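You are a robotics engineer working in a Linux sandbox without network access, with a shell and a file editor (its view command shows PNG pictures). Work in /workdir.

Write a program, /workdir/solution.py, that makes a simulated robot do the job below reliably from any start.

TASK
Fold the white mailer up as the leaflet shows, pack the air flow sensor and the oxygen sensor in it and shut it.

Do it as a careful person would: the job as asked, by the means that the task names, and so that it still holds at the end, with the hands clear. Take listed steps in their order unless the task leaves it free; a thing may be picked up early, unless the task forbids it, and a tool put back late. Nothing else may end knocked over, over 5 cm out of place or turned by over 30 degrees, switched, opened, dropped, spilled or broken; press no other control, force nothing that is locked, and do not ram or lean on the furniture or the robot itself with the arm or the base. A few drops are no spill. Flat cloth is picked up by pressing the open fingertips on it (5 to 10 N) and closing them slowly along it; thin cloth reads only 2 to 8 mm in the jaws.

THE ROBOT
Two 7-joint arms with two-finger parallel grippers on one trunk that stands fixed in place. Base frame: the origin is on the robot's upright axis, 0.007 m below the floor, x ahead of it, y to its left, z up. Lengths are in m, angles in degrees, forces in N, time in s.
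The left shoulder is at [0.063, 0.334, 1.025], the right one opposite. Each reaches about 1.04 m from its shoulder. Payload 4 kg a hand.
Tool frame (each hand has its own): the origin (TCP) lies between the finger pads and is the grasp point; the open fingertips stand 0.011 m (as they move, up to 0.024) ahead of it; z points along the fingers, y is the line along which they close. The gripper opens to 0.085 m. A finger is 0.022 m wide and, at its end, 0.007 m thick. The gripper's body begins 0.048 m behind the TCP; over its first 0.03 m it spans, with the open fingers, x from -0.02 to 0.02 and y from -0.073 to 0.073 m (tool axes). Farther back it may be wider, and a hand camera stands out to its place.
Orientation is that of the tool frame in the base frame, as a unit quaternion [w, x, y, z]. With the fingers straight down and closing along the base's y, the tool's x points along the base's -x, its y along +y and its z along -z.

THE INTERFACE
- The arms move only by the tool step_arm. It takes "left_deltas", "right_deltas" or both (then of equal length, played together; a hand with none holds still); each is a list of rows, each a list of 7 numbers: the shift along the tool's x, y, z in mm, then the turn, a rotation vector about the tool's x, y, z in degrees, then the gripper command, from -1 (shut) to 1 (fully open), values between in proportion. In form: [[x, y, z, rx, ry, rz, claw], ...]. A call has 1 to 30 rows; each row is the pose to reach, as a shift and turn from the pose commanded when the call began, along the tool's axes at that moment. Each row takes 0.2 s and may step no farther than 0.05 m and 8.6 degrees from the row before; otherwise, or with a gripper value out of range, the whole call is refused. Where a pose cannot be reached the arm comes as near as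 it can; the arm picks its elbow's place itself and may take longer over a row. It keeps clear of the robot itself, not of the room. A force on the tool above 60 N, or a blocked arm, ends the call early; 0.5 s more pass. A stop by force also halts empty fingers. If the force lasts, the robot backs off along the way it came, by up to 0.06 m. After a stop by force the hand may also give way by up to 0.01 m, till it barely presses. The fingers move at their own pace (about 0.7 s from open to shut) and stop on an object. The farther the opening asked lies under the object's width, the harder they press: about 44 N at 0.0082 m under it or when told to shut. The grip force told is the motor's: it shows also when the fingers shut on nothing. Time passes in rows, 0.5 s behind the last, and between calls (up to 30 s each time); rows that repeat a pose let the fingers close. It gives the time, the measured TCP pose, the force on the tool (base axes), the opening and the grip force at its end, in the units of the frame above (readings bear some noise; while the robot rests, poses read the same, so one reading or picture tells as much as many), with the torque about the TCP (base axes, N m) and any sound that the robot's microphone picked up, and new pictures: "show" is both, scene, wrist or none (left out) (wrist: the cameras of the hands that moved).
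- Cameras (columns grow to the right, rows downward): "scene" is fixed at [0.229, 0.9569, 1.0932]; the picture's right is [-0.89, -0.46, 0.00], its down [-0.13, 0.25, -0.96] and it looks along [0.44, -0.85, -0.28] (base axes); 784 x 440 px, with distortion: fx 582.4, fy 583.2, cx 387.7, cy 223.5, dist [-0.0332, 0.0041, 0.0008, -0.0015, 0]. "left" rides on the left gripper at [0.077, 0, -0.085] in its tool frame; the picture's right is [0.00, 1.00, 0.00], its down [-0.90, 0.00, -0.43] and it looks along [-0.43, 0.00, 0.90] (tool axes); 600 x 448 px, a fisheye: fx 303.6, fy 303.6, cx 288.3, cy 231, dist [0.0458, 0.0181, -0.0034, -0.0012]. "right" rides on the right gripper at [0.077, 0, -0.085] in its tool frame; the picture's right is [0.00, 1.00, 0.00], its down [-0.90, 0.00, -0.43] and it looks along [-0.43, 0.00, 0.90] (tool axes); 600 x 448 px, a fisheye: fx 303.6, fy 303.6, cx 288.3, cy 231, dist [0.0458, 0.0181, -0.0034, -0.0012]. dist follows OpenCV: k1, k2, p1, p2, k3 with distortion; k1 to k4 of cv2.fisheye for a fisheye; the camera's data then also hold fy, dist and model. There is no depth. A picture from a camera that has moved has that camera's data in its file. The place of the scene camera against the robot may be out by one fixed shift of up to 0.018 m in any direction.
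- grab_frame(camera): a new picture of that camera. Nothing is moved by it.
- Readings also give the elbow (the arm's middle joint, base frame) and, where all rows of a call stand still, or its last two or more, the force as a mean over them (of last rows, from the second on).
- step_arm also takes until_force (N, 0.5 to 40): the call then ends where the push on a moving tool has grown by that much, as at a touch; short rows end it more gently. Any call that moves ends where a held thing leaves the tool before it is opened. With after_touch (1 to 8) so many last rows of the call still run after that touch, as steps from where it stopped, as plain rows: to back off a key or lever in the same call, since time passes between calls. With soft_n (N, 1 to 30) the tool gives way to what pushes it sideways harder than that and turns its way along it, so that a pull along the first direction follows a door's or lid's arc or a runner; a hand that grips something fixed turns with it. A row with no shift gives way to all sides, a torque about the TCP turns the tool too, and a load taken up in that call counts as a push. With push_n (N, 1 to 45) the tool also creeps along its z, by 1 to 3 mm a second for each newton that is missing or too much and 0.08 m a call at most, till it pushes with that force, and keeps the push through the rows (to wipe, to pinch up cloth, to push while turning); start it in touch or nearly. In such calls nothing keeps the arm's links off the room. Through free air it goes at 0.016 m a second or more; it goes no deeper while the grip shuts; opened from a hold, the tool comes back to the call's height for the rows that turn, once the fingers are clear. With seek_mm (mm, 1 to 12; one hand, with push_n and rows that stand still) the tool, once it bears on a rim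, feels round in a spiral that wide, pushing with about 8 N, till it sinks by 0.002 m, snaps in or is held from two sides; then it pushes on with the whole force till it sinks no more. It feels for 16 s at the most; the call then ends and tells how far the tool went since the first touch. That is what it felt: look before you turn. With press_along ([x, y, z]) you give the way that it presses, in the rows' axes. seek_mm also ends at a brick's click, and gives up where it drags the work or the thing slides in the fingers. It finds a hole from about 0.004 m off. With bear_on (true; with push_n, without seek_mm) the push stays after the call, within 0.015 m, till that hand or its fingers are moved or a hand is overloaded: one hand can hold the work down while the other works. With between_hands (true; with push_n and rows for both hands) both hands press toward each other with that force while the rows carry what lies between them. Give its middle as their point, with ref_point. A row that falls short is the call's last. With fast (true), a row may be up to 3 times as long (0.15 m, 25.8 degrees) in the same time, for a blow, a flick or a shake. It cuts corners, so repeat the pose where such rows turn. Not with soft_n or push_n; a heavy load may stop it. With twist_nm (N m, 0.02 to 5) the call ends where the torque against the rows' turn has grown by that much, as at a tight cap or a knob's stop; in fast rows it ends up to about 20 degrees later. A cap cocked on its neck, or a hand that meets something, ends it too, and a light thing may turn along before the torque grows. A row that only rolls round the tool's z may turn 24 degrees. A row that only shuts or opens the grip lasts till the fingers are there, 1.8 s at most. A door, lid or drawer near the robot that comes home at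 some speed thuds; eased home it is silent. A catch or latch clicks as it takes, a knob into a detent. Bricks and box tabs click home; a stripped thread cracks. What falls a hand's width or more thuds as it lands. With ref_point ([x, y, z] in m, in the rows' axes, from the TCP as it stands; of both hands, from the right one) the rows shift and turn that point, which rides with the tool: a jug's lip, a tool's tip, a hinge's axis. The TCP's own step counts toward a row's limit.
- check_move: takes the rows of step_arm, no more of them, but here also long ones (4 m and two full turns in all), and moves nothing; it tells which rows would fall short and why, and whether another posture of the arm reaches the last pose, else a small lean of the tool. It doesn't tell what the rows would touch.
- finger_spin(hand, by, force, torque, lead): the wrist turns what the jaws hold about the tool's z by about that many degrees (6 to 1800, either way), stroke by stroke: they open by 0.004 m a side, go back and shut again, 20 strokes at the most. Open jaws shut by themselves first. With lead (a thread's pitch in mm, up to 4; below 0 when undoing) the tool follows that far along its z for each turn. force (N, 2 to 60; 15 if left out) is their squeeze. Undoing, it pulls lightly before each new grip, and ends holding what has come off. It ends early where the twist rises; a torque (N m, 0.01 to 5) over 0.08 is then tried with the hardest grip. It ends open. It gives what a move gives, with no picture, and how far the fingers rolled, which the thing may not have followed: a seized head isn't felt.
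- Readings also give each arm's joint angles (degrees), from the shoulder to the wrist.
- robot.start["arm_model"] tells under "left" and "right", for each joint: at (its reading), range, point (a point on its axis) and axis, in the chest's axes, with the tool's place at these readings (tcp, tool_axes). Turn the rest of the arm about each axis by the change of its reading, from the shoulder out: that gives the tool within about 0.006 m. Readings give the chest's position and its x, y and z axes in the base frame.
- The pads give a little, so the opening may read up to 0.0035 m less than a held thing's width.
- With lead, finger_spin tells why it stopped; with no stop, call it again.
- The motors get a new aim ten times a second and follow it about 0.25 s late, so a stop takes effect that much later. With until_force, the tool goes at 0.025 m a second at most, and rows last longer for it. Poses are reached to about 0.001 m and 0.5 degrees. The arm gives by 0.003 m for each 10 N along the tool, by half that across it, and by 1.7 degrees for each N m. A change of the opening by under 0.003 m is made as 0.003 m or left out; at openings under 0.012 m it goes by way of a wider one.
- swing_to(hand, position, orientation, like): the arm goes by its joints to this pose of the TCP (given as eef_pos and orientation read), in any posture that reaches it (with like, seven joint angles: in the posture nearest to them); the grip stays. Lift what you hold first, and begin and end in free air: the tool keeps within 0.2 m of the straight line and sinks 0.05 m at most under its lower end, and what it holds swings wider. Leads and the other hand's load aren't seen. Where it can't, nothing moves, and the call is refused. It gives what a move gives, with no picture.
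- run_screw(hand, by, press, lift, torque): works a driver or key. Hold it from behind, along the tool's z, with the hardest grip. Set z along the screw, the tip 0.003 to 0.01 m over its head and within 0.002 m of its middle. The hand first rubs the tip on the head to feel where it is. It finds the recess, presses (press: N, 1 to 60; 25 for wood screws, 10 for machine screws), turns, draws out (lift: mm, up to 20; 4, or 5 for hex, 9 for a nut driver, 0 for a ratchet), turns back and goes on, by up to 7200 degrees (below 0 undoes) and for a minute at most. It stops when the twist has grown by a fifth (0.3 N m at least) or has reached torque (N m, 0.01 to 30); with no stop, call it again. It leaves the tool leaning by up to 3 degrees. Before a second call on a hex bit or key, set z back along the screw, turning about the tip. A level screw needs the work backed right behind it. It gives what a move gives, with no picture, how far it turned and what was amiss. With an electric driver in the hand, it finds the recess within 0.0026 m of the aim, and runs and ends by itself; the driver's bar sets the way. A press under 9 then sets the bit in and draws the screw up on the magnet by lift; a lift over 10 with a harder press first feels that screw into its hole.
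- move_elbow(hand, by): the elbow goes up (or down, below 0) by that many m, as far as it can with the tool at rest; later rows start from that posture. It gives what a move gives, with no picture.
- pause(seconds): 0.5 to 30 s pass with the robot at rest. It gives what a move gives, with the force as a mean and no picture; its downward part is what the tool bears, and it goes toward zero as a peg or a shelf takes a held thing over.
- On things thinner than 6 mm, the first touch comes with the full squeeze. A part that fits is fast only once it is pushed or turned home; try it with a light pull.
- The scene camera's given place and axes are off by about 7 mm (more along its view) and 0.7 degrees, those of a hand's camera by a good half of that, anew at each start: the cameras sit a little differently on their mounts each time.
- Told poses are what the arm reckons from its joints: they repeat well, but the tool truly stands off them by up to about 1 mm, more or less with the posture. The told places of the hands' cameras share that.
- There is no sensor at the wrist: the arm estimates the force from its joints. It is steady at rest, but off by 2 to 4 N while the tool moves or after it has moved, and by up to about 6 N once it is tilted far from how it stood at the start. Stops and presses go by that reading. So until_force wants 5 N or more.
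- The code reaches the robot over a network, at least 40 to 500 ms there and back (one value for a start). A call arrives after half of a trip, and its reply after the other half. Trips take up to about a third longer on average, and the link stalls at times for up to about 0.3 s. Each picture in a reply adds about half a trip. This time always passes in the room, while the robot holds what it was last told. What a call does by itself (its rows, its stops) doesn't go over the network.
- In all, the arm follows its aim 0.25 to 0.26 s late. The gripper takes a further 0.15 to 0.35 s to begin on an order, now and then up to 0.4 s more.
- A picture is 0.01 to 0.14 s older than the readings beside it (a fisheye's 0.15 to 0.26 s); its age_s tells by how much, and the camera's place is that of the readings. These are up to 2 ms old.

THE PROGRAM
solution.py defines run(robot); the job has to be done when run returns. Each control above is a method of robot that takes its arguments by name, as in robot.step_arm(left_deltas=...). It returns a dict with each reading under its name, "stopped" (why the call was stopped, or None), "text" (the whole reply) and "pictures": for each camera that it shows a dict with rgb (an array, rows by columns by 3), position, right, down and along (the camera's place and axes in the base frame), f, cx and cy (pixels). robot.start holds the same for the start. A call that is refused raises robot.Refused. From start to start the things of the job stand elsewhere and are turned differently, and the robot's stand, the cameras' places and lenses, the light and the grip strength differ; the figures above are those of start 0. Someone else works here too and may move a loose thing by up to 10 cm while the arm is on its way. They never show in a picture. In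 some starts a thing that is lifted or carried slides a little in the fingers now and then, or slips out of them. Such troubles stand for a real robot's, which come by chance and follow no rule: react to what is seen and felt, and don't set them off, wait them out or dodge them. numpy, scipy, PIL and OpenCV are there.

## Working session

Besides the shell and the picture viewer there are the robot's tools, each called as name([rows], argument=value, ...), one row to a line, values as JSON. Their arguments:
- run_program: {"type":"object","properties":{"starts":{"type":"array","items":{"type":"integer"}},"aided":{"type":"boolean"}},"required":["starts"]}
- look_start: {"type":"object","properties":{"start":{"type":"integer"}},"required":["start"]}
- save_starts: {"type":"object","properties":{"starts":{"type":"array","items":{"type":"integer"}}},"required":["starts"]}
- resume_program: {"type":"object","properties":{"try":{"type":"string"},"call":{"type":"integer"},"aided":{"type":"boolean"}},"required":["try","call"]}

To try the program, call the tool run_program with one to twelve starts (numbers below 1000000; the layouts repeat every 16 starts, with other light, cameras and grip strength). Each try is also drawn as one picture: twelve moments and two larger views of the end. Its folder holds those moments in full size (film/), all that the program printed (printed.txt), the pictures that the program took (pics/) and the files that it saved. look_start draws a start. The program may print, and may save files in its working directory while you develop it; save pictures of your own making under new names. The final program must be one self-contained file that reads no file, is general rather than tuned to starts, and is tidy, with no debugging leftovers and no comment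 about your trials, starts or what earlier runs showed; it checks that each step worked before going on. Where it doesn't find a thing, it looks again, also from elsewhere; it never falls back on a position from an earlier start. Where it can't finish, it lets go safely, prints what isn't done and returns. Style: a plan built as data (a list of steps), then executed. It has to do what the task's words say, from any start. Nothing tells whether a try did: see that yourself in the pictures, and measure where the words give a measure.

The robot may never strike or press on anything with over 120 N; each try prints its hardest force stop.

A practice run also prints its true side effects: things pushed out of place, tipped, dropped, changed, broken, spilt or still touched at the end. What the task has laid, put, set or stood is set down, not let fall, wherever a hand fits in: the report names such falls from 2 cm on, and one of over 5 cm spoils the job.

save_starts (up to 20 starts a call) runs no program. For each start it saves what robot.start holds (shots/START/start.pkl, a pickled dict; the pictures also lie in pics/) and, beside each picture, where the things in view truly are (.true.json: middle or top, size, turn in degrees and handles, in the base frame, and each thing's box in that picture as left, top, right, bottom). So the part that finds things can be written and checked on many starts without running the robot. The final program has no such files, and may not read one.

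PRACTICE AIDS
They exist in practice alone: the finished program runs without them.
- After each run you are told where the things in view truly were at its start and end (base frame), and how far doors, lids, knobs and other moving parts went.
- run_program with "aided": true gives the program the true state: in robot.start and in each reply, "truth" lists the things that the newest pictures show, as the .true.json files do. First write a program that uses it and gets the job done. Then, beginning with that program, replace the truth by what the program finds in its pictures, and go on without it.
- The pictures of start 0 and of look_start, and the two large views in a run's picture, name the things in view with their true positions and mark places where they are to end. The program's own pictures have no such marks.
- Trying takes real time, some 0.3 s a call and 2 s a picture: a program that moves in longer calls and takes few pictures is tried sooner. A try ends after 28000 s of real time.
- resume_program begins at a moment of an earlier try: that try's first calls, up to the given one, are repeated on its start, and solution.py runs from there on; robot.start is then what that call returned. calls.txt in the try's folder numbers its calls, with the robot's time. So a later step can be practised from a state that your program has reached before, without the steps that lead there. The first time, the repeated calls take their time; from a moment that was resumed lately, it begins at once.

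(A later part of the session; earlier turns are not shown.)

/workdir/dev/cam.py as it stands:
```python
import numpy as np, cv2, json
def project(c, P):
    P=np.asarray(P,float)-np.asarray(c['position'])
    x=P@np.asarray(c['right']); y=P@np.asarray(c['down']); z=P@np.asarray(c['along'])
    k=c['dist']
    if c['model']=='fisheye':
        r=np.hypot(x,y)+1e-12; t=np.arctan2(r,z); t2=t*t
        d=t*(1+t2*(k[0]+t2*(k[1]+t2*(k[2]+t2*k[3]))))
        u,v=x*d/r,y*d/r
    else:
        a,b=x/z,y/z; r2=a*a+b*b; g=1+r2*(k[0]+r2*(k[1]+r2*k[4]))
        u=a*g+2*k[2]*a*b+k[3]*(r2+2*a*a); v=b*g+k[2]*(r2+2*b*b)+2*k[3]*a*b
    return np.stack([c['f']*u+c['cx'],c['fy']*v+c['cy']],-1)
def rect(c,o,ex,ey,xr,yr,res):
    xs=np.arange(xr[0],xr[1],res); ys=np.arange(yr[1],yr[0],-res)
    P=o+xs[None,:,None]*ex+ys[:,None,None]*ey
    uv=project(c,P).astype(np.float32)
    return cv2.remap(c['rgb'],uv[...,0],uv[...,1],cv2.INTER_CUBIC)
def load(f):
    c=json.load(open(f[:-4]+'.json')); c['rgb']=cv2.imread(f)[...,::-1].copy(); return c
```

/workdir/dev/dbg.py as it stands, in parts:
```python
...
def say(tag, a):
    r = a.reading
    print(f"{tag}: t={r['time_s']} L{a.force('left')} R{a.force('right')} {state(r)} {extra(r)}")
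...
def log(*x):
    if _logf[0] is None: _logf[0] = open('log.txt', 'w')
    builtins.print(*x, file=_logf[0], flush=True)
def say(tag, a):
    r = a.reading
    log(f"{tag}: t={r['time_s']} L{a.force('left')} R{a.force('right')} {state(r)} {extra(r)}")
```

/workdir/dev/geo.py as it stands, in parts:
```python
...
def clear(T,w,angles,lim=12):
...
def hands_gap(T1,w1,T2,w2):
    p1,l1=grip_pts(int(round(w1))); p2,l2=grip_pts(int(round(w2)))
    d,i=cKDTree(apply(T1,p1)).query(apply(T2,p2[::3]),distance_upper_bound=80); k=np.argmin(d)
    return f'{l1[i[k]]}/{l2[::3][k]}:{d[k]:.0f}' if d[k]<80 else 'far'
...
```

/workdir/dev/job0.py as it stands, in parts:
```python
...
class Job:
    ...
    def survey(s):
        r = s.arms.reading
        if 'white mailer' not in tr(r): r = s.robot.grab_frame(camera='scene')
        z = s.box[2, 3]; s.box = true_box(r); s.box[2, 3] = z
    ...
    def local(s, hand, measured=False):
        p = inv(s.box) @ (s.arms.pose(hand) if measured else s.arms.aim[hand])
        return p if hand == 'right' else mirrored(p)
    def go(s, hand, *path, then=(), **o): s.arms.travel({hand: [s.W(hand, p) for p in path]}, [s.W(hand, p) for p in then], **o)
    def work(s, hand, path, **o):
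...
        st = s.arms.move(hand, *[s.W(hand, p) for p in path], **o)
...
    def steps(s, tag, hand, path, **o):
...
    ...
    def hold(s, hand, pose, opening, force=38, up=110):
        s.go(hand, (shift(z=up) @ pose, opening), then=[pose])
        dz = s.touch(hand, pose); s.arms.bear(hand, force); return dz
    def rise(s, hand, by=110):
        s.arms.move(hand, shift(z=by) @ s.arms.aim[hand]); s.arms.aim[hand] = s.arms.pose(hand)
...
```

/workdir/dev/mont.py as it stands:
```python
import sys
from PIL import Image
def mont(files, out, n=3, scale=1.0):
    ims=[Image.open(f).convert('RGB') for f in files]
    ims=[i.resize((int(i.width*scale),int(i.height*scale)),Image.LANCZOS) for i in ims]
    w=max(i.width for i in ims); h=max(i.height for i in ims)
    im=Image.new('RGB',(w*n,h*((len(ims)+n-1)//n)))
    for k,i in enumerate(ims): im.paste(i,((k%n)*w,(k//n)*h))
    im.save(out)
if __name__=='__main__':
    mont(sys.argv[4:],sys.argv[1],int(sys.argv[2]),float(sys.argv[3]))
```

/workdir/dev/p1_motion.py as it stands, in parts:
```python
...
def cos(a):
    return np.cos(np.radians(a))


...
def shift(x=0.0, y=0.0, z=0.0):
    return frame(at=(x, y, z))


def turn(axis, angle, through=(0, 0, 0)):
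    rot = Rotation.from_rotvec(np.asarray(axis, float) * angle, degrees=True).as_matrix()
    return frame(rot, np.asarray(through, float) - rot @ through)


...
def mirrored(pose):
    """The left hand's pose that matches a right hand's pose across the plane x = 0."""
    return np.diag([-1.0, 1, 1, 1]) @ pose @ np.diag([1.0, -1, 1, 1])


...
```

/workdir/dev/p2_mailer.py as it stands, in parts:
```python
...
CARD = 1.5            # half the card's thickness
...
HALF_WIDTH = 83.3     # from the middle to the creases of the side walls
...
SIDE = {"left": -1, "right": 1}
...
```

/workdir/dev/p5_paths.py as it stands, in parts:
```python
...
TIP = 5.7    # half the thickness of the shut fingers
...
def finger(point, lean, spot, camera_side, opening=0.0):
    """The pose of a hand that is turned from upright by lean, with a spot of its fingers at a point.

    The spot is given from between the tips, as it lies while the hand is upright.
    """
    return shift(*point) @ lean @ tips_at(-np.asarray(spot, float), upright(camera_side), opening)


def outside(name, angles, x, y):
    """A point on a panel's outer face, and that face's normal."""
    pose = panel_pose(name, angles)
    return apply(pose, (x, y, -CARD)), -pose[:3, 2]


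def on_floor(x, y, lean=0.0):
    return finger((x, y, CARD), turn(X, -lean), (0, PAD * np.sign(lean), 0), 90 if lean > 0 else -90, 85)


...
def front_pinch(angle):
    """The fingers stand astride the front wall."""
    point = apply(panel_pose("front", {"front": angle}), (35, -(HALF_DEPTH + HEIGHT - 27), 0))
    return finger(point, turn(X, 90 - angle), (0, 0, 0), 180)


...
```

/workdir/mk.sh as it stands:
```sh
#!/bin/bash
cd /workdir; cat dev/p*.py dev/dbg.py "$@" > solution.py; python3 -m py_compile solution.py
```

```bash
cd /workdir && cat > show.sh <<'E'
#!/bin/bash
cd /workdir; n=$(ls runs | tail -1 | cut -c1-3)
for d in runs/${n}_*; do echo "== $d $(tail -1 $d/calls.txt)"; cat $d/log.txt | grep -v '^touch' | cut -c1-${W:-260}; done
p=$(ls runs/${n}_*/pics/*.png 2>/dev/null | grep -v '/000_' | tail -${N:-9}); [ -n "$p" ] && python3 dev/mont.py tmp/m.png 3 0.65 $p
E
chmod +x show.sh; ./show.sh
```

```text
== runs/018_start9 74 181.9 s grab_frame
right back 90: t=113.0 L[-4.9 -0.9 38.9] R[-1.5 -0.7 -1.5] box [531.8  10.2 746. ] -91.3 t1 B=83 eLB=-1 eRB=88 Lo=1 wR=1 
140: t=115.4 L[-5.1 -0.6 38.9] R[-1.5 -0.1 -1.8] box [531.8  10.1 744.8] -91.3 t0 B=73 eLB=-1 eRB=135 wR=1 
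free: t=125.0 L[-5.1 -0.3 39.2] R[-0.9  1.9 -0.7] box [531.9  10.  744.9] -91.3 t0 eLB=-1 eRB=79 wL=1 wR=1 
right front 90: t=130.0 L[-5.  -0.7 38.5] R[-3.4 -2.3 -1.2] box [531.8  10.1 745.4] -91.3 t1 F=83 eRF=90 eLB=-1 eRB=79 wR=1 
140: t=131.7 L[-5.1 -0.6 39. ] R[-0.3 -1.  -1.9] box [531.8  10.1 744.6] -91.3 t0 F=77 B=73 eRF=137 eLB=-1 eRB=79 
free: t=141.2 L[-5.1 -0.3 39.4] R[-1.8  0.5 -0.7] box [531.9  10.  744.9] -91.3 t0 eRF=80 eLB=-1 eRB=79 wL=1 wR=1 
left back 90: t=154.3 L[ 0.   3.  -1.1] R[-5.6 -1.3 39.4] box [532.1  10.2 745.8] -91.2 t1 B=83 eRF=80 eLB=87 eRB=79 Ro=1 wL=1 
140: t=155.9 L[-2.6  2.4 -0.5] R[-5.6 -1.2 39.2] box [532.1  10.3 744.7] -91.2 t0 B=75 eRF=80 eLB=136 eRB=79 wL=1 
free: t=165.5 L[-1.9  0.5 -0.5] R[-5.7 -1.5 39.5] box [532.   10.3 744.8] -91.2 t0 eRF=80 eLB=78 eRB=79 wL=1 wR=1 
left front 90: t=170.6 L[-1.1  2.1 -1. ] R[-5.2 -0.4 38.8] box [532.2  10.2 745.1] -91.1 t0 F=82 eLF=89 eRF=80 eLB=78 eRB=79 wL=1 
140: t=172.2 L[ 0.4  2.9 -1. ] R[-5.2 -0.3 38.7] box [532.2  10.2 744.6] -91.2 t0 F=76 B=73 eLF=137 eRF=80 eLB=78 eRB=79 
free: t=181.7 L[-2.   0.4 -2.5] R[-5.3 -0.8 39.3] box [532.1  10.3 744.8] -91.2 t0 eLF=80 eRF=80 eLB=78 eRB=79 wL=1 wR=1 
```

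View /workdir/tmp/m.png

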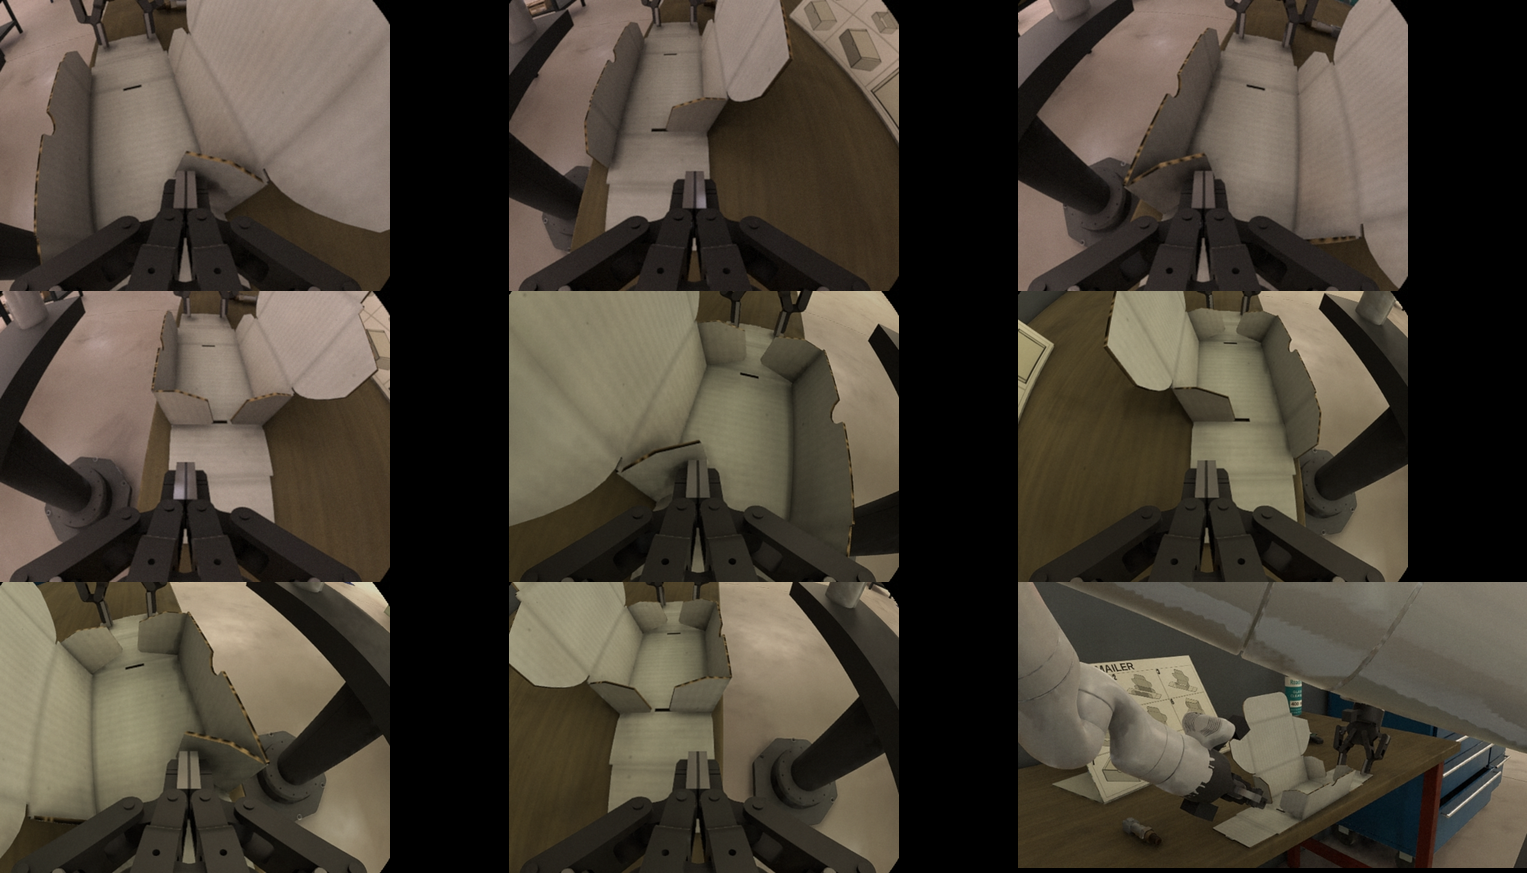

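```bash
cd /workdir && cp dev/e1.py dev/e_ears.py && cat >> dev/p5_paths.py <<'E'


def side_angles(total):
    """How a side's three creases share a bend."""
    over = max(total - 90, min(total * 0.4, 22))
    return {"right outer": total - over, "right rim": over / 2, "right inner": over / 2}


def behind_side(total):
    """One finger carries a side up and over; the other comes to back the outer wall."""
    lean = np.interp(total, (90, 150, 180, 230, 270), (50, 35, 20, 16, 0))
    depth = 16.0 if total < 40 else 0.0
    point, normal = outside("right inner", side_angles(total), 188 + depth, -15)
    opening = min(np.interp(total, (60, 110), (0, 52)), np.inf if total < 150 else (HALF_WIDTH + CARD - point[0]) / cos(lean))
    face = np.interp(total + lean, (170, 190), (TIP, 0))
    return finger(point, turn(Y, lean), (-opening / 2 - face, 0, depth), -90, opening), opening
E
sed -i 's/^def on_floor(x, y, lean=0.0):/def on_floor(x, y, lean=0.0, opening=85.0):/; s/90 if lean > 0 else -90, 85)/90 if lean > 0 else -90, opening)/' dev/p5_paths.py
cat > dev/e1.py <<'E'
def run(robot):
    j = Job(robot); a = j.arms; R, L = 'right', 'left'
    j.go(L, shift(80, 0, 60) @ j.local(L))
    j.rise(R, 110); j.survey()
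    P = front_pinch(80)
    j.go(R, (shift(0, -10, 55) @ P, 30), P); j.work(R, [(P, 0)]); say('pinch', a)
    j.work(R, [shift(z=3) @ turn(Y, 10, (100, 0, 0)) @ P], show='scene'); say('tilt', a)
    path = [behind_side(t) for t in range(20, 271, 10)]
    p0 = path[0][0]
    j.go(L, shift(40, 0, 60) @ p0, shift(40, 0, 0) @ p0, then=path); j.work(L, [p0], show='scene'); say('under', a)
    j.work(R, [P, (P, 30)]); j.go(R, shift(0, -10, 55) @ P); say('let go', a); j.survey()
    j.hold(R, on_floor(45, -8, 0, 45), 45); say('bear', a)
    j.steps('up', L, [behind_side(t) for t in (35, 60, 85, 110)], show='wrist')
    j.steps('over', L, [behind_side(t) for t in (130, 150, 170, 190, 210, 230, 245, 255, 262, 270)], show='wrist')
    P, w = behind_side(270)
    j.work(L, [(P, 7)]); say(f'squeeze {a.opening(L)}', a)
    j.work(L, [(P, 30)], show='both'); say('open', a)
E
cat > tmp/a.py <<'E'
exec(open('dev/geo.py').read())
H=mirrored(on_floor(45,-8,0,45))
A0={'front':85,'back':85,**{f'{s} {w} ear':88 for s in SIDE for w in ('front','back')}}
print(clear(H,45,A0))
for t in (20,35,60,85,110,130,150,170,190,210,230,250,270):
    p,w=behind_side(t); print(t,round(w),hands_gap(H,45,p,w),clear(p,w,{**A0,**side_angles(t)},7))
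E
python3 tmp/a.py; ./mk.sh dev/job0.py dev/e1.py
```

```text
floor/pad+:-0 left front ear/pad+:4 left front ear/follower+:-17 left back ear/pad+:5 left back ear/spring+:-2 left outer/pad+:8 table/pad+:3
20 0 far right inner/pad+:-5
35 0 far right inner/pad+:-17
60 0 far right inner/pad+:-16
85 26 far right inner/pad+:-15
110 52 coupler-/pad+:49 right inner/pad+:-14
130 52 coupler-/pad+:33 right inner/pad+:-0
150 47 coupler-/pad+:21 right front ear/pad-:4 right outer/pad-:1 right rim/pad-:2 right inner/pad+:-0
170 49 coupler-/pad+:17 right front ear/pad-:2 right outer/pad-:-0 right rim/pad-:4 right inner/pad+:-0
190 49 driver-/follower+:8 right front ear/pad-:2 right outer/pad-:0 right rim/pad-:7 right inner/pad+:0
210 45 coupler-/follower+:6 right front ear/pad-:2 right outer/pad-:0 right inner/pad+:0
230 36 coupler-/coupler+:11 right front ear/pad-:2 right outer/pad-:0 right inner/pad+:0
250 23 coupler-/coupler+:7 right front ear/pad-:1 right outer/pad-:-0 right outer/follower-:7 right rim/pad-:7 right inner/pad+:-0
270 10 coupler-/coupler+:1 right front ear/pad-:2 right front ear/follower-:5 right outer/pad-:0 right outer/follower-:2 right rim/pad-:2 right rim/follower-:4 right inner/pad+:0 right inner/follower+:2
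```

```bash
cd /workdir && ls && ls dev runs && cat mk.sh show.sh && cat dev/p1_motion.py
```

```text
__pycache__
dev
mk.sh
pics
runs
shots
show.sh
solution.py
start0
tmp
dev:
base0.py
cam.py
dbg.py
e1.py
e2.py
e_ears.py
e_front.py
e_lid.py
geo.py
job0.py
kin.py
mont.py
p1_motion.py
p2_mailer.py
p5_paths.py

runs:
002_start9
003_start9
004_start9
005_start9
006_start9
007_start9
008_start9
009_start9
010_start9
011_start12
011_start2
011_start25
012_start2
012_start25
012_start6
012_start9
013_start9
014_start9
015_start2
015_start25
015_start6
015_start9
016_start9
017_start9
018_start9
#!/bin/bash
cd /workdir; cat dev/p*.py dev/dbg.py "$@" > solution.py; python3 -m py_compile solution.py
#!/bin/bash
cd /workdir; n=$(ls runs | tail -1 | cut -c1-3)
for d in runs/${n}_*; do echo "== $d $(tail -1 $d/calls.txt)"; cat $d/log.txt | grep -v '^touch' | cut -c1-${W:-260}; done
p=$(ls runs/${n}_*/pics/*.png 2>/dev/null | grep -v '/000_' | tail -${N:-9}); [ -n "$p" ] && python3 dev/mont.py tmp/m.png 3 0.65 $p
import cv2
import numpy as np
from scipy import ndimage, optimize
from scipy.spatial.transform import Rotation

HANDS = ("left", "right")
X, Y, Z = np.eye(3)


# ---------------------------------------------------------------- geometry (mm, degrees)

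def sin(a):
    return np.sin(np.radians(a))


def cos(a):
    return np.cos(np.radians(a))


def wrap(a):
    return (a + 180.0) % 360.0 - 180.0


def heading(v):
    return float(np.degrees(np.arctan2(v[1], v[0])))


def unit(v):
    v = np.asarray(v, float)
    return v / np.linalg.norm(v, axis=-1, keepdims=True)


def frame(rot=None, at=(0, 0, 0)):
    pose = np.eye(4)
    if rot is not None:
        pose[:3, :3] = rot
    pose[:3, 3] = at
    return pose


def shift(x=0.0, y=0.0, z=0.0):
    return frame(at=(x, y, z))


def turn(axis, angle, through=(0, 0, 0)):
    rot = Rotation.from_rotvec(np.asarray(axis, float) * angle, degrees=True).as_matrix()
    return frame(rot, np.asarray(through, float) - rot @ through)


def apply(pose, points):
    return np.asarray(points, float) @ pose[:3, :3].T + pose[:3, 3]


def inv(pose):
    return frame(pose[:3, :3].T, -pose[:3, :3].T @ pose[:3, 3])


def rotvec(pose):
    return Rotation.from_matrix(pose[:3, :3]).as_rotvec(degrees=True)


def apart(a, b):
    """The distance and the angle between two poses."""
    step = inv(a) @ b
    return float(np.linalg.norm(step[:3, 3])), float(np.linalg.norm(rotvec(step)))


def blend(a, b, share):
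    step = inv(a) @ b
    return a @ shift(*step[:3, 3] * share) @ turn(rotvec(step), share)


def tip_reach(opening):
    """How far the fingertips stand ahead of the TCP."""
    return -32.4 + np.sqrt(57.5 ** 2 - (opening / 2 - 5.7) ** 2)


def upright(camera_side):
    """Fingers straight down, with the hand's camera toward that heading."""
    return turn(Z, camera_side) @ turn(X, 180)


def leaning(camera_side, *leans):
    """An upright hand whose wrist is then leant, for each (heading, angle), toward that heading."""
    pose = upright(camera_side)
    for toward, angle in leans:
        pose = turn((-sin(toward), cos(toward), 0), angle) @ pose
    return pose


def tips_at(point, attitude, opening=0.0, spot=(0, 0, 0)):
    """The TCP pose that brings a spot of the fingers (tool axes, from between the tips) to a point."""
    return shift(*point) @ attitude @ shift(-spot[0], -spot[1], -spot[2] - tip_reach(opening))


def mirrored(pose):
    """The left hand's pose that matches a right hand's pose across the plane x = 0."""
    return np.diag([-1.0, 1, 1, 1]) @ pose @ np.diag([1.0, -1, 1, 1])


def sweep(a, b, extra_roll=0.0):
    """Poses on the straight line from a to b that tilt the shortest way and roll as they go."""
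    step = inv(a) @ b
    axis = np.cross(Z, step[:3, 2])
    tilt = axis / max(np.linalg.norm(axis), 1e-9) * np.degrees(np.arccos(np.clip(step[2, 2], -1, 1)))
    roll = heading((turn(tilt, -1) @ step)[:, 0]) + extra_roll
    count = int(max(np.linalg.norm(step[:3, 3]) / 45, np.hypot(roll, np.linalg.norm(tilt)) / 8.2)) + 1
    return [a @ shift(*step[:3, 3] * s) @ turn(tilt, s) @ turn(Z, roll * s) for s in np.arange(1, count + 1) / count]


# ---------------------------------------------------------------- the arms

class Chain:
    """One arm's kinematics, to tell beforehand whether it can follow a path."""

    def __init__(self, model, chest):
        self.zero = np.array(model["at"], float)
        self.limits = np.array(model["range"], float)
        self.points = apply(chest, np.array(model["point"]) * 1000)
        self.axes = unit(model["axis"]) @ chest[:3, :3].T
        self.tool = chest @ frame(Rotation.from_matrix(np.array(model["tool_axes"]).T).as_matrix(),
                                  np.array(model["tcp"]) * 1000)

    def forward(self, joints):
        pose, points, axes = np.eye(4), [], []
        turns = Rotation.from_rotvec(self.axes * (joints - self.zero)[:, None], degrees=True).as_matrix()
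        for point, axis, rot in zip(self.points, self.axes, turns):
            points.append(apply(pose, point))
            axes.append(pose[:3, :3] @ axis)
            pose = pose @ frame(rot, point - rot @ point)
        return pose @ self.tool, np.array(points), np.array(axes)

    def solve(self, goal, joints):
        """Joint angles near the given ones that reach the goal, or None."""
        middle, half = self.limits.mean(1), np.ptp(self.limits, axis=1) / 2
        for _ in range(15):
            pose, points, axes = self.forward(joints)
            error = np.r_[(goal[:3, 3] - pose[:3, 3]) / 300, np.radians(pose[:3, :3] @ rotvec(inv(pose) @ goal))]
            if np.linalg.norm(error) < 3e-3:
                return joints
            jacobian = np.vstack([np.cross(axes, pose[:3, 3] - points).T / 300, axes.T])
            eased = jacobian / (1 + 30 * ((joints - middle) / half) ** 40)
            step = eased.T @ np.linalg.solve(jacobian @ eased.T + 1e-4 * np.eye(6), error)
            joints = np.clip(joints + np.degrees(step) * min(1, 0.3 / np.abs(step).max()), *self.limits.T)
        return None

    def margin(self, path, joints):
        """The least room that any joint has left along the path; below 0 where it can't be followed."""
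        least = np.inf
        for pose in path:
            joints = self.solve(pose, joints)
            if joints is None:
                return -1.0
            least = min(least, np.abs(joints[:, None] - self.limits).min())
        return least


class Trouble(Exception):
    """A step did not come out as it should."""


class Arms:
    """Moves the hands through absolute poses and keeps the newest readings."""

    def __init__(self, robot):
        self.robot = robot
        self.reading = robot.start
        self.aim = {hand: self.pose(hand) for hand in HANDS}
        self.jaws = {hand: min(self.opening(hand), 85.0) for hand in HANDS}
        chest = frame(Rotation.from_matrix(np.array(robot.start["chest axes"]).T).as_matrix(),
                      np.array(robot.start["chest position"]) * 1000)
        self.chain = {hand: Chain(robot.start["arm_model"][hand], chest) for hand in HANDS}

    def pose(self, hand):
        w, x, y, z = self.reading[hand + "_orientation"]
        return frame(Rotation.from_quat([x, y, z, w]).as_matrix(),
                     np.array(self.reading[hand + "_eef_pos"]) * 1000)

    def opening(self, hand):
        return self.reading[hand + "_opening"] * 1000

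    def force(self, hand):
        return np.array(self.reading[hand + "_contact_force"])

    def joints(self, hand):
        return np.array(self.reading[hand + "_joint angles"])

    def rows(self, paths, speed, spin):
        """Cuts paths of equally many (pose, opening) stations into rows."""
        rows = {hand: [] for hand in paths}
        last = {hand: (self.aim[hand], self.jaws[hand]) for hand in paths}
        for stations in zip(*paths.values()):
            goal = {hand: s if isinstance(s, tuple) else (s, last[hand][1]) for hand, s in zip(paths, stations)}
            gaps = np.array([apart(last[hand][0], goal[hand][0]) for hand in paths])
            count = max(1, int(np.ceil((gaps / (speed * 0.2, spin * 0.2)).max() - 1e-6)))
            for hand in paths:
                (a, jaw_a), (b, jaw_b) = last[hand], goal[hand]
                rows[hand] += [(blend(a, b, s), jaw_a + (jaw_b - jaw_a) * s) for s in np.arange(1, count + 1) / count]
            last = goal
        return rows

    def play(self, paths, speed=240.0, spin=42.0, **options):
        """Runs the hands along their paths together. Returns why it was stopped, or None."""
        rows = self.rows(paths, speed, spin)
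        for first in range(0, len(next(iter(rows.values()))), 30):
            deltas = {}
            for hand in rows:
                steps = [(inv(self.aim[hand]) @ pose, jaw) for pose, jaw in rows[hand][first:first + 30]]
                deltas[hand + "_deltas"] = [[*map(float, step[:3, 3]), *map(float, rotvec(step)),
                                             float(np.clip(jaw / 42.5 - 1, -1, 1))] for step, jaw in steps]
            self.reading = self.robot.step_arm(**deltas, **options)
            stopped = self.reading["stopped"]
            for hand in rows:
                self.aim[hand], self.jaws[hand] = rows[hand][first:first + 30][-1]
                distance, angle = apart(self.aim[hand], self.pose(hand))
                if not stopped and (distance > 12 or angle > 4):
                    stopped = f"the {hand} hand fell short"
            if stopped:
                for hand in rows:
                    self.aim[hand] = self.pose(hand)
                return stopped
        return None

    def move(self, hand, *path, **options):
        return self.play({hand: path}, **options)

    def route(self, hand, stations, then=()):
        """Rows through free air that roll the way round that suits the wrist, also for the poses that follow."""
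        rows = [(self.aim[hand], self.jaws[hand])]
        poses = [s[0] if isinstance(s, tuple) else s for s in (*stations, *then)]
        for k, station in enumerate(stations):
            start, jaw = rows[-1]
            ways = [sweep(start, poses[k], extra) for extra in (0, 360, -360)]
            way = ways[0]
            if apart(start, poses[k])[1] > 20:
                before = [pose for pose, _ in rows]
                after = [pose for a, b in zip(poses[k:], poses[k + 1:]) for pose in sweep(a, b)]
                way = max(ways, key=lambda w: min(self.chain[hand].margin(before + w[::2] + after, self.joints(hand)), 12)
                          - len(w) / 20)
            rows += zip(way, np.linspace(jaw, station[1] if isinstance(station, tuple) else jaw, len(way) + 1)[1:])
        return rows[1:]

    def travel(self, paths, then=(), **options):
        """Takes one hand or both through free air."""
        routes = {hand: self.route(hand, stations, then) for hand, stations in paths.items()}
        count = max(map(len, routes.values()))
        stopped = self.play({hand: rows + rows[-1:] * (count - len(rows)) for hand, rows in routes.items()}, **options)
        if stopped:
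            raise Trouble(f"a hand was held up on its way ({stopped})")

    def swing(self, hand, pose, like=None):
        x, y, z, w = Rotation.from_matrix(pose[:3, :3]).as_quat()
        options = {} if like is None else {"like": [float(a) for a in like]}
        self.reading = self.robot.swing_to(hand=hand, position=[float(v) / 1000 for v in pose[:3, 3]],
                                           orientation=[float(v) for v in (w, x, y, z)], **options)
        self.aim[hand] = self.pose(hand)

    def give(self, hand, force):
        """How far the hand yields to a force on it."""
        pose, points, axes = self.chain[hand].forward(self.joints(hand))
        levers = np.cross(axes[:4], pose[:3, 3] - points[:4])
        return levers.T @ levers @ force / 1.23e6 + 0.33 * np.asarray(force)

    def bear(self, hand, force):
        """Presses straight down and keeps pressing while the other hand works."""
        way = -unit(self.give(hand, Z))
        self.move(hand, self.aim[hand], self.aim[hand], push_n=float(-force * way[2]), bear_on=True,
                  press_along=[float(v) for v in way @ self.aim[hand][:3, :3]])
        self.aim[hand] = self.pose(hand)
```

```bash
cd /workdir && cat dev/p2_mailer.py dev/p5_paths.py dev/job0.py dev/dbg.py
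```

```text
# ---------------------------------------------------------------- the mailer
# Its frame: origin in the middle of the floor panel, x to the right, y toward the lid, z up.

CARD = 1.5            # half the card's thickness
HALF_DEPTH = 51.5     # from the middle to the creases of the front and back wall
HALF_WIDTH = 83.3     # from the middle to the creases of the side walls
HEIGHT = 58.2
RIM = 6.6             # the strip between a side's outer and inner wall
EAR_CREASE = 80.0
WING_CREASE = 72.3
LID_LENGTH = 99.6
SIDE = {"left": -1, "right": 1}


def cut_pattern():
    """Each panel's parent, a point on its crease, the crease's axis and the panel's flat outline."""
    def both(half):
        return half + [(-x, y) for x, y in reversed(half)]

    lid = HALF_DEPTH + HEIGHT
    flap = lid + LID_LENGTH
    rim = HALF_WIDTH + HEIGHT
    inner = rim + RIM
    ear = [(80, 55), (126, 55), (129.5, 58.5), (129.5, 93), (104, 107.5), (80, 109)]
    panels = {
        "floor": (None, None, None, both([(HALF_WIDTH, -HALF_DEPTH), (HALF_WIDTH, HALF_DEPTH)])),
        "front": ("floor", (0, -HALF_DEPTH, 0), -X,
                  both([(80, -HALF_DEPTH), (80, -lid), (10.5, -lid), (8.5, -103.5), (3.5, -99.5)])),
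        "back": ("floor", (0, HALF_DEPTH, 0), X, both([(80, HALF_DEPTH), (80, lid)])),
        "lid": ("back", (0, lid, 0), X, both([(WING_CREASE, lid), (WING_CREASE, flap)])),
        "flap": ("lid", (0, flap, 0), X, both([(68, flap), (68, 238), (65.5, 249), (59, 257), (48, 260)])),
    }
    for side, s in SIDE.items():
        for name, parent, crease, outline in (
                ("front ear", "front", EAR_CREASE, [(x, -y) for x, y in ear]),
                ("back ear", "back", EAR_CREASE, ear),
                ("outer", "floor", HALF_WIDTH, [(HALF_WIDTH, -53), (rim, -53), (rim, 53), (HALF_WIDTH, 53)]),
                ("rim", side + " outer", rim, [(rim, -49), (inner, -49), (inner, 49), (rim, 49)]),
                ("inner", side + " rim", inner, [(inner, -49), (204.5, -46), (204.5, 46), (inner, 49)]),
                ("wing", "lid", WING_CREASE, [(WING_CREASE, 111), (83, 113), (94, 120), (108, 135), (121, 155),
                                              (121, 186), (WING_CREASE, 202)])):
            panels[f"{side} {name}"] = (parent, (s * crease, 0, 0), -s * Y, [(s * x, y) for x, y in outline])
    return panels


PANELS = cut_pattern()


def panel_pose(name, angles):
    """What carries a panel's flat outline to its place, with the creases folded by these angles."""
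    parent, through, axis, _ = PANELS[name]
    if parent is None:
        return np.eye(4)
    return panel_pose(parent, angles) @ turn(axis, angles.get(name, 0.0), through)


# ---------------------------------------------------------------- hand paths
# All in the mailer's frame and for the right hand; the left hand runs their mirror images.
# A station is a pose, or (pose, opening), or (pose, opening, force that the card will put on the hand).

TIP = 5.7    # half the thickness of the shut fingers
PAD = 11.0   # half a finger's width


def finger(point, lean, spot, camera_side, opening=0.0):
    """The pose of a hand that is turned from upright by lean, with a spot of its fingers at a point.

    The spot is given from between the tips, as it lies while the hand is upright.
    """
    return shift(*point) @ lean @ tips_at(-np.asarray(spot, float), upright(camera_side), opening)


def outside(name, angles, x, y):
    """A point on a panel's outer face, and that face's normal."""
    pose = panel_pose(name, angles)
    return apply(pose, (x, y, -CARD)), -pose[:3, 2]


def on_floor(x, y, lean=0.0, opening=85.0):
    return finger((x, y, CARD), turn(X, -lean), (0, PAD * np.sign(lean), 0), 90 if lean > 0 else -90, opening)


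def on_side():
    return finger((190, 0, CARD), turn(Y, 25), (PAD, 0, 0), 180, 60)


def behind_front(angle, load=4.5):
    """The shut fingers lie against the front wall from outside."""
    depth = 12.0 if angle < 65 else 0.0
    point, normal = outside("front", {"front": angle}, 50, -(HALF_DEPTH + HEIGHT - 12 + depth))
    return finger(point, turn(X, 25), (0, PAD, depth), 90), 0, load * normal


def front_pinch(angle):
    """The fingers stand astride the front wall."""
    point = apply(panel_pose("front", {"front": angle}), (35, -(HALF_DEPTH + HEIGHT - 27), 0))
    return finger(point, turn(X, 90 - angle), (0, 0, 0), 180)


def behind_lid(angle):
    """The shut fingers reach behind the tuck flap from the side; the angle is that of the back wall."""
    lean = np.interp(angle, (12, 50), (54, 82))
    point, _ = outside("flap", {"back": angle}, 68, 232)
    return finger(point, turn(Z, np.interp(angle, (12, 70), (-10, 0))) @ turn(Y, lean),
                  (-PAD * np.clip((90 - angle) / 10, -1, 1), -TIP, 24), 180)


def behind_ear(wall, wall_angle, angle):
    """The shut fingers lie against an ear from outside, with the hand leaning out to the side."""
    way = 1 if wall == "back" else -1
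    name = f"right {wall} ear"
    point, normal = outside(name, {wall: wall_angle, name: angle}, EAR_CREASE + 36, way * 86)
    swing = way * np.interp(angle, (0, 140), (8, -15))
    edge = -way * TIP * np.clip((90 - angle + way * -swing) / 10, -1, 1)
    return finger(point, turn(Z, swing) @ turn(Y, 55), (-PAD, edge, 0), 180), 0, 2 * normal


def side_angles(total):
    """How a side's three creases share a bend."""
    over = max(total - 90, min(total * 0.4, 22))
    return {"right outer": total - over, "right rim": over / 2, "right inner": over / 2}


def behind_side(total):
    """One finger carries a side up and over; the other comes to back the outer wall."""
    lean = np.interp(total, (90, 150, 180, 230, 270), (50, 35, 20, 16, 0))
    depth = 16.0 if total < 40 else 0.0
    point, normal = outside("right inner", side_angles(total), 188 + depth, -15)
    opening = min(np.interp(total, (60, 110), (0, 52)), np.inf if total < 150 else (HALF_WIDTH + CARD - point[0]) / cos(lean))
    face = np.interp(total + lean, (170, 190), (TIP, 0))
    return finger(point, turn(Y, lean), (-opening / 2 - face, 0, depth), -90, opening), opening
REST_JOINTS = [0, 20, 0, 90, 0, 70, 140]
class Job:
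    def __init__(s, robot):
        s.arms = a = Arms(robot); s.robot = robot
        r = a.reading
        if 'white mailer' not in tr(r): r = robot.grab_frame(camera='scene')
        s.box = true_box(r)
        if a.reading['time_s'] > 1: s.box[2, 3] = globals().get('BOXZ', 744.8)
    def survey(s):
        r = s.arms.reading
        if 'white mailer' not in tr(r): r = s.robot.grab_frame(camera='scene')
        z = s.box[2, 3]; s.box = true_box(r); s.box[2, 3] = z
    def W(s, hand, p):
        if isinstance(p, tuple):
            force = s.box[:3, :3] @ (np.array(p[2] if len(p) > 2 else (0, 0, 0), float) * (SIDE[hand], 1, 1))
            return (shift(*-s.arms.give(hand, force)) @ s.W(hand, p[0]), p[1])
        return s.box @ (p if hand == 'right' else mirrored(p))
    def local(s, hand, measured=False):
        p = inv(s.box) @ (s.arms.pose(hand) if measured else s.arms.aim[hand])
        return p if hand == 'right' else mirrored(p)
    def go(s, hand, *path, then=(), **o): s.arms.travel({hand: [s.W(hand, p) for p in path]}, [s.W(hand, p) for p in then], **o)
    def work(s, hand, path, **o):
        o.setdefault('speed', 80); o.setdefault('spin', 30)
        st = s.arms.move(hand, *[s.W(hand, p) for p in path], **o)
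        if st: log('STOP', st)
    def steps(s, tag, hand, path, **o):
        for k, p in enumerate(path): s.work(hand, [p], **o); say(f'{tag}{k} {s.arms.joints(hand).astype(int)}', s.arms)
    def touch(s, hand, pose):
        s.work(hand, [shift(z=5) @ pose], speed=150)
        err = (s.local(hand, True) - s.local(hand))[:3, 3]
        s.arms.move(hand, s.W(hand, shift(z=-12) @ pose), until_force=6)
        dz = (s.local(hand, True) - pose)[2, 3]
        log('touch', hand, 'err', err, 'dz %.2f' % dz)
        return dz
    def hold(s, hand, pose, opening, force=38, up=110):
        s.go(hand, (shift(z=up) @ pose, opening), then=[pose])
        dz = s.touch(hand, pose); s.arms.bear(hand, force); return dz
    def rise(s, hand, by=110):
        s.arms.move(hand, shift(z=by) @ s.arms.aim[hand]); s.arms.aim[hand] = s.arms.pose(hand)
    def cage(s, goal):
        a = s.arms; B = s.box
        att = {h: leaning(180 - SIDE[h] * 60, (180 + SIDE[h] * 30, 6)) for h in HANDS}
        def spot(h, B, z): return tips_at(apply(B, (SIDE[h] * 116, 119, z)), att[h])
        a.travel({h: [(spot(h, B, 150), 0), spot(h, B, 8.0)] for h in HANDS})
        mid = shift(0, 119, 0)
        path = [blend(B @ mid, goal @ mid, t) @ inv(mid) for t in np.linspace(0, 1, 8)]
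        a.play({h: [spot(h, P, -2.5) for P in path] for h in HANDS}, speed=80)
        a.travel({h: [spot(h, goal, 150), shift(-120, -SIDE[h] * 150, 0) @ spot(h, goal, 180)] for h in HANDS}, show='scene')
        s.survey(); say('caged', a)
def rest(a, t): a.reading = a.robot.pause(seconds=t)
import pickle, json, time
np.set_printoptions(precision=1, suppress=True, linewidth=200)
SHORT = {'front wall':'F','back wall':'B','left front ear':'eLF','right front ear':'eRF','left back ear':'eLB','right back ear':'eRB','left outer wall':'Lo','left wall top':'Lt','left inner wall':'Li','right outer wall':'Ro','right wall top':'Rt','right inner wall':'Ri','lid':'lid','left lid wing':'wL','right lid wing':'wR','tuck flap':'tuck'}
def tr(r): return {t['name']: t for t in (r.get('truth') or [])}
LONG = {'front wall':'front','back wall':'back','tuck flap':'flap','lid':'lid'}
for _s in ('left','right'):
    LONG.update({_s+' front ear':_s+' front ear',_s+' back ear':_s+' back ear',_s+' outer wall':_s+' outer',_s+' wall top':_s+' rim',_s+' inner wall':_s+' inner',_s+' lid wing':_s+' wing'})
def true_named(r):
    t = tr(r)
    return {s: t['white mailer ' + n]['now'] for n, s in LONG.items() if 'white mailer ' + n in t}
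def true_box(r):
    t = tr(r); m = t['white mailer']; ang = true_named(r)
    A = [np.zeros(3)]; W = [np.array(m['centre']) * 1000]
    for n, s in LONG.items():
        if s not in ang: continue
        chain = s; ok = True
        while PANELS[chain][0] != 'floor':
            chain = PANELS[chain][0]; ok &= chain in ang
        if not ok: continue
        p = np.array(PANELS[s][1], float)
        if 'ear' in s: p[1] = 81.3 if 'back' in s else -81.3
        if 'wing' in s: p[1] = 157.9
        A.append(apply(panel_pose(s, ang), p)); W.append(np.array(t['white mailer ' + n]['pivot']) * 1000)
    A = np.array(A); W = np.array(W); a = A - A.mean(0); w = W - W.mean(0)
    yaw = np.degrees(np.arctan2((a[:, 0] * w[:, 1] - a[:, 1] * w[:, 0]).sum(), (a[:, :2] * w[:, :2]).sum())) if len(A) > 3 else m['yaw']
    return shift(*W.mean(0)) @ turn(Z, yaw) @ shift(*-A.mean(0))
def true_angles(r):
    t = tr(r)
    return {s: t['white mailer ' + n]['now'] for n, s in SHORT.items() if 'white mailer ' + n in t}
def state(r):
    t = tr(r); m = t.get('white mailer')
    B = true_box(r) if m else None
    return (f"box {B[:3, 3]} {heading(B[:, 0]):.1f} t{m['tilt']} " if m else '') + ' '.join(f'{k}={v:.0f}' for k, v in true_angles(r).items() if abs(v) > 0.6)
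KNOWN = ('time_s', 'left_', 'right_', 'chest', 'left joints allow', 'right joints allow')
def extra(r): return ' | '.join(l for l in r['text'].split('\n') if not l.startswith(KNOWN)).replace("the force on the tool changed by as much as was asked; the commanded pose now lies on the row's line, as far along as the tool got", 'touch')
def say(tag, a):
    r = a.reading
    print(f"{tag}: t={r['time_s']} L{a.force('left')} R{a.force('right')} {state(r)} {extra(r)}")
import builtins
_logf = [None]
def log(*x):
    if _logf[0] is None: _logf[0] = open('log.txt', 'w')
    builtins.print(*x, file=_logf[0], flush=True)
def say(tag, a):
    r = a.reading
    log(f"{tag}: t={r['time_s']} L{a.force('left')} R{a.force('right')} {state(r)} {extra(r)}")
```

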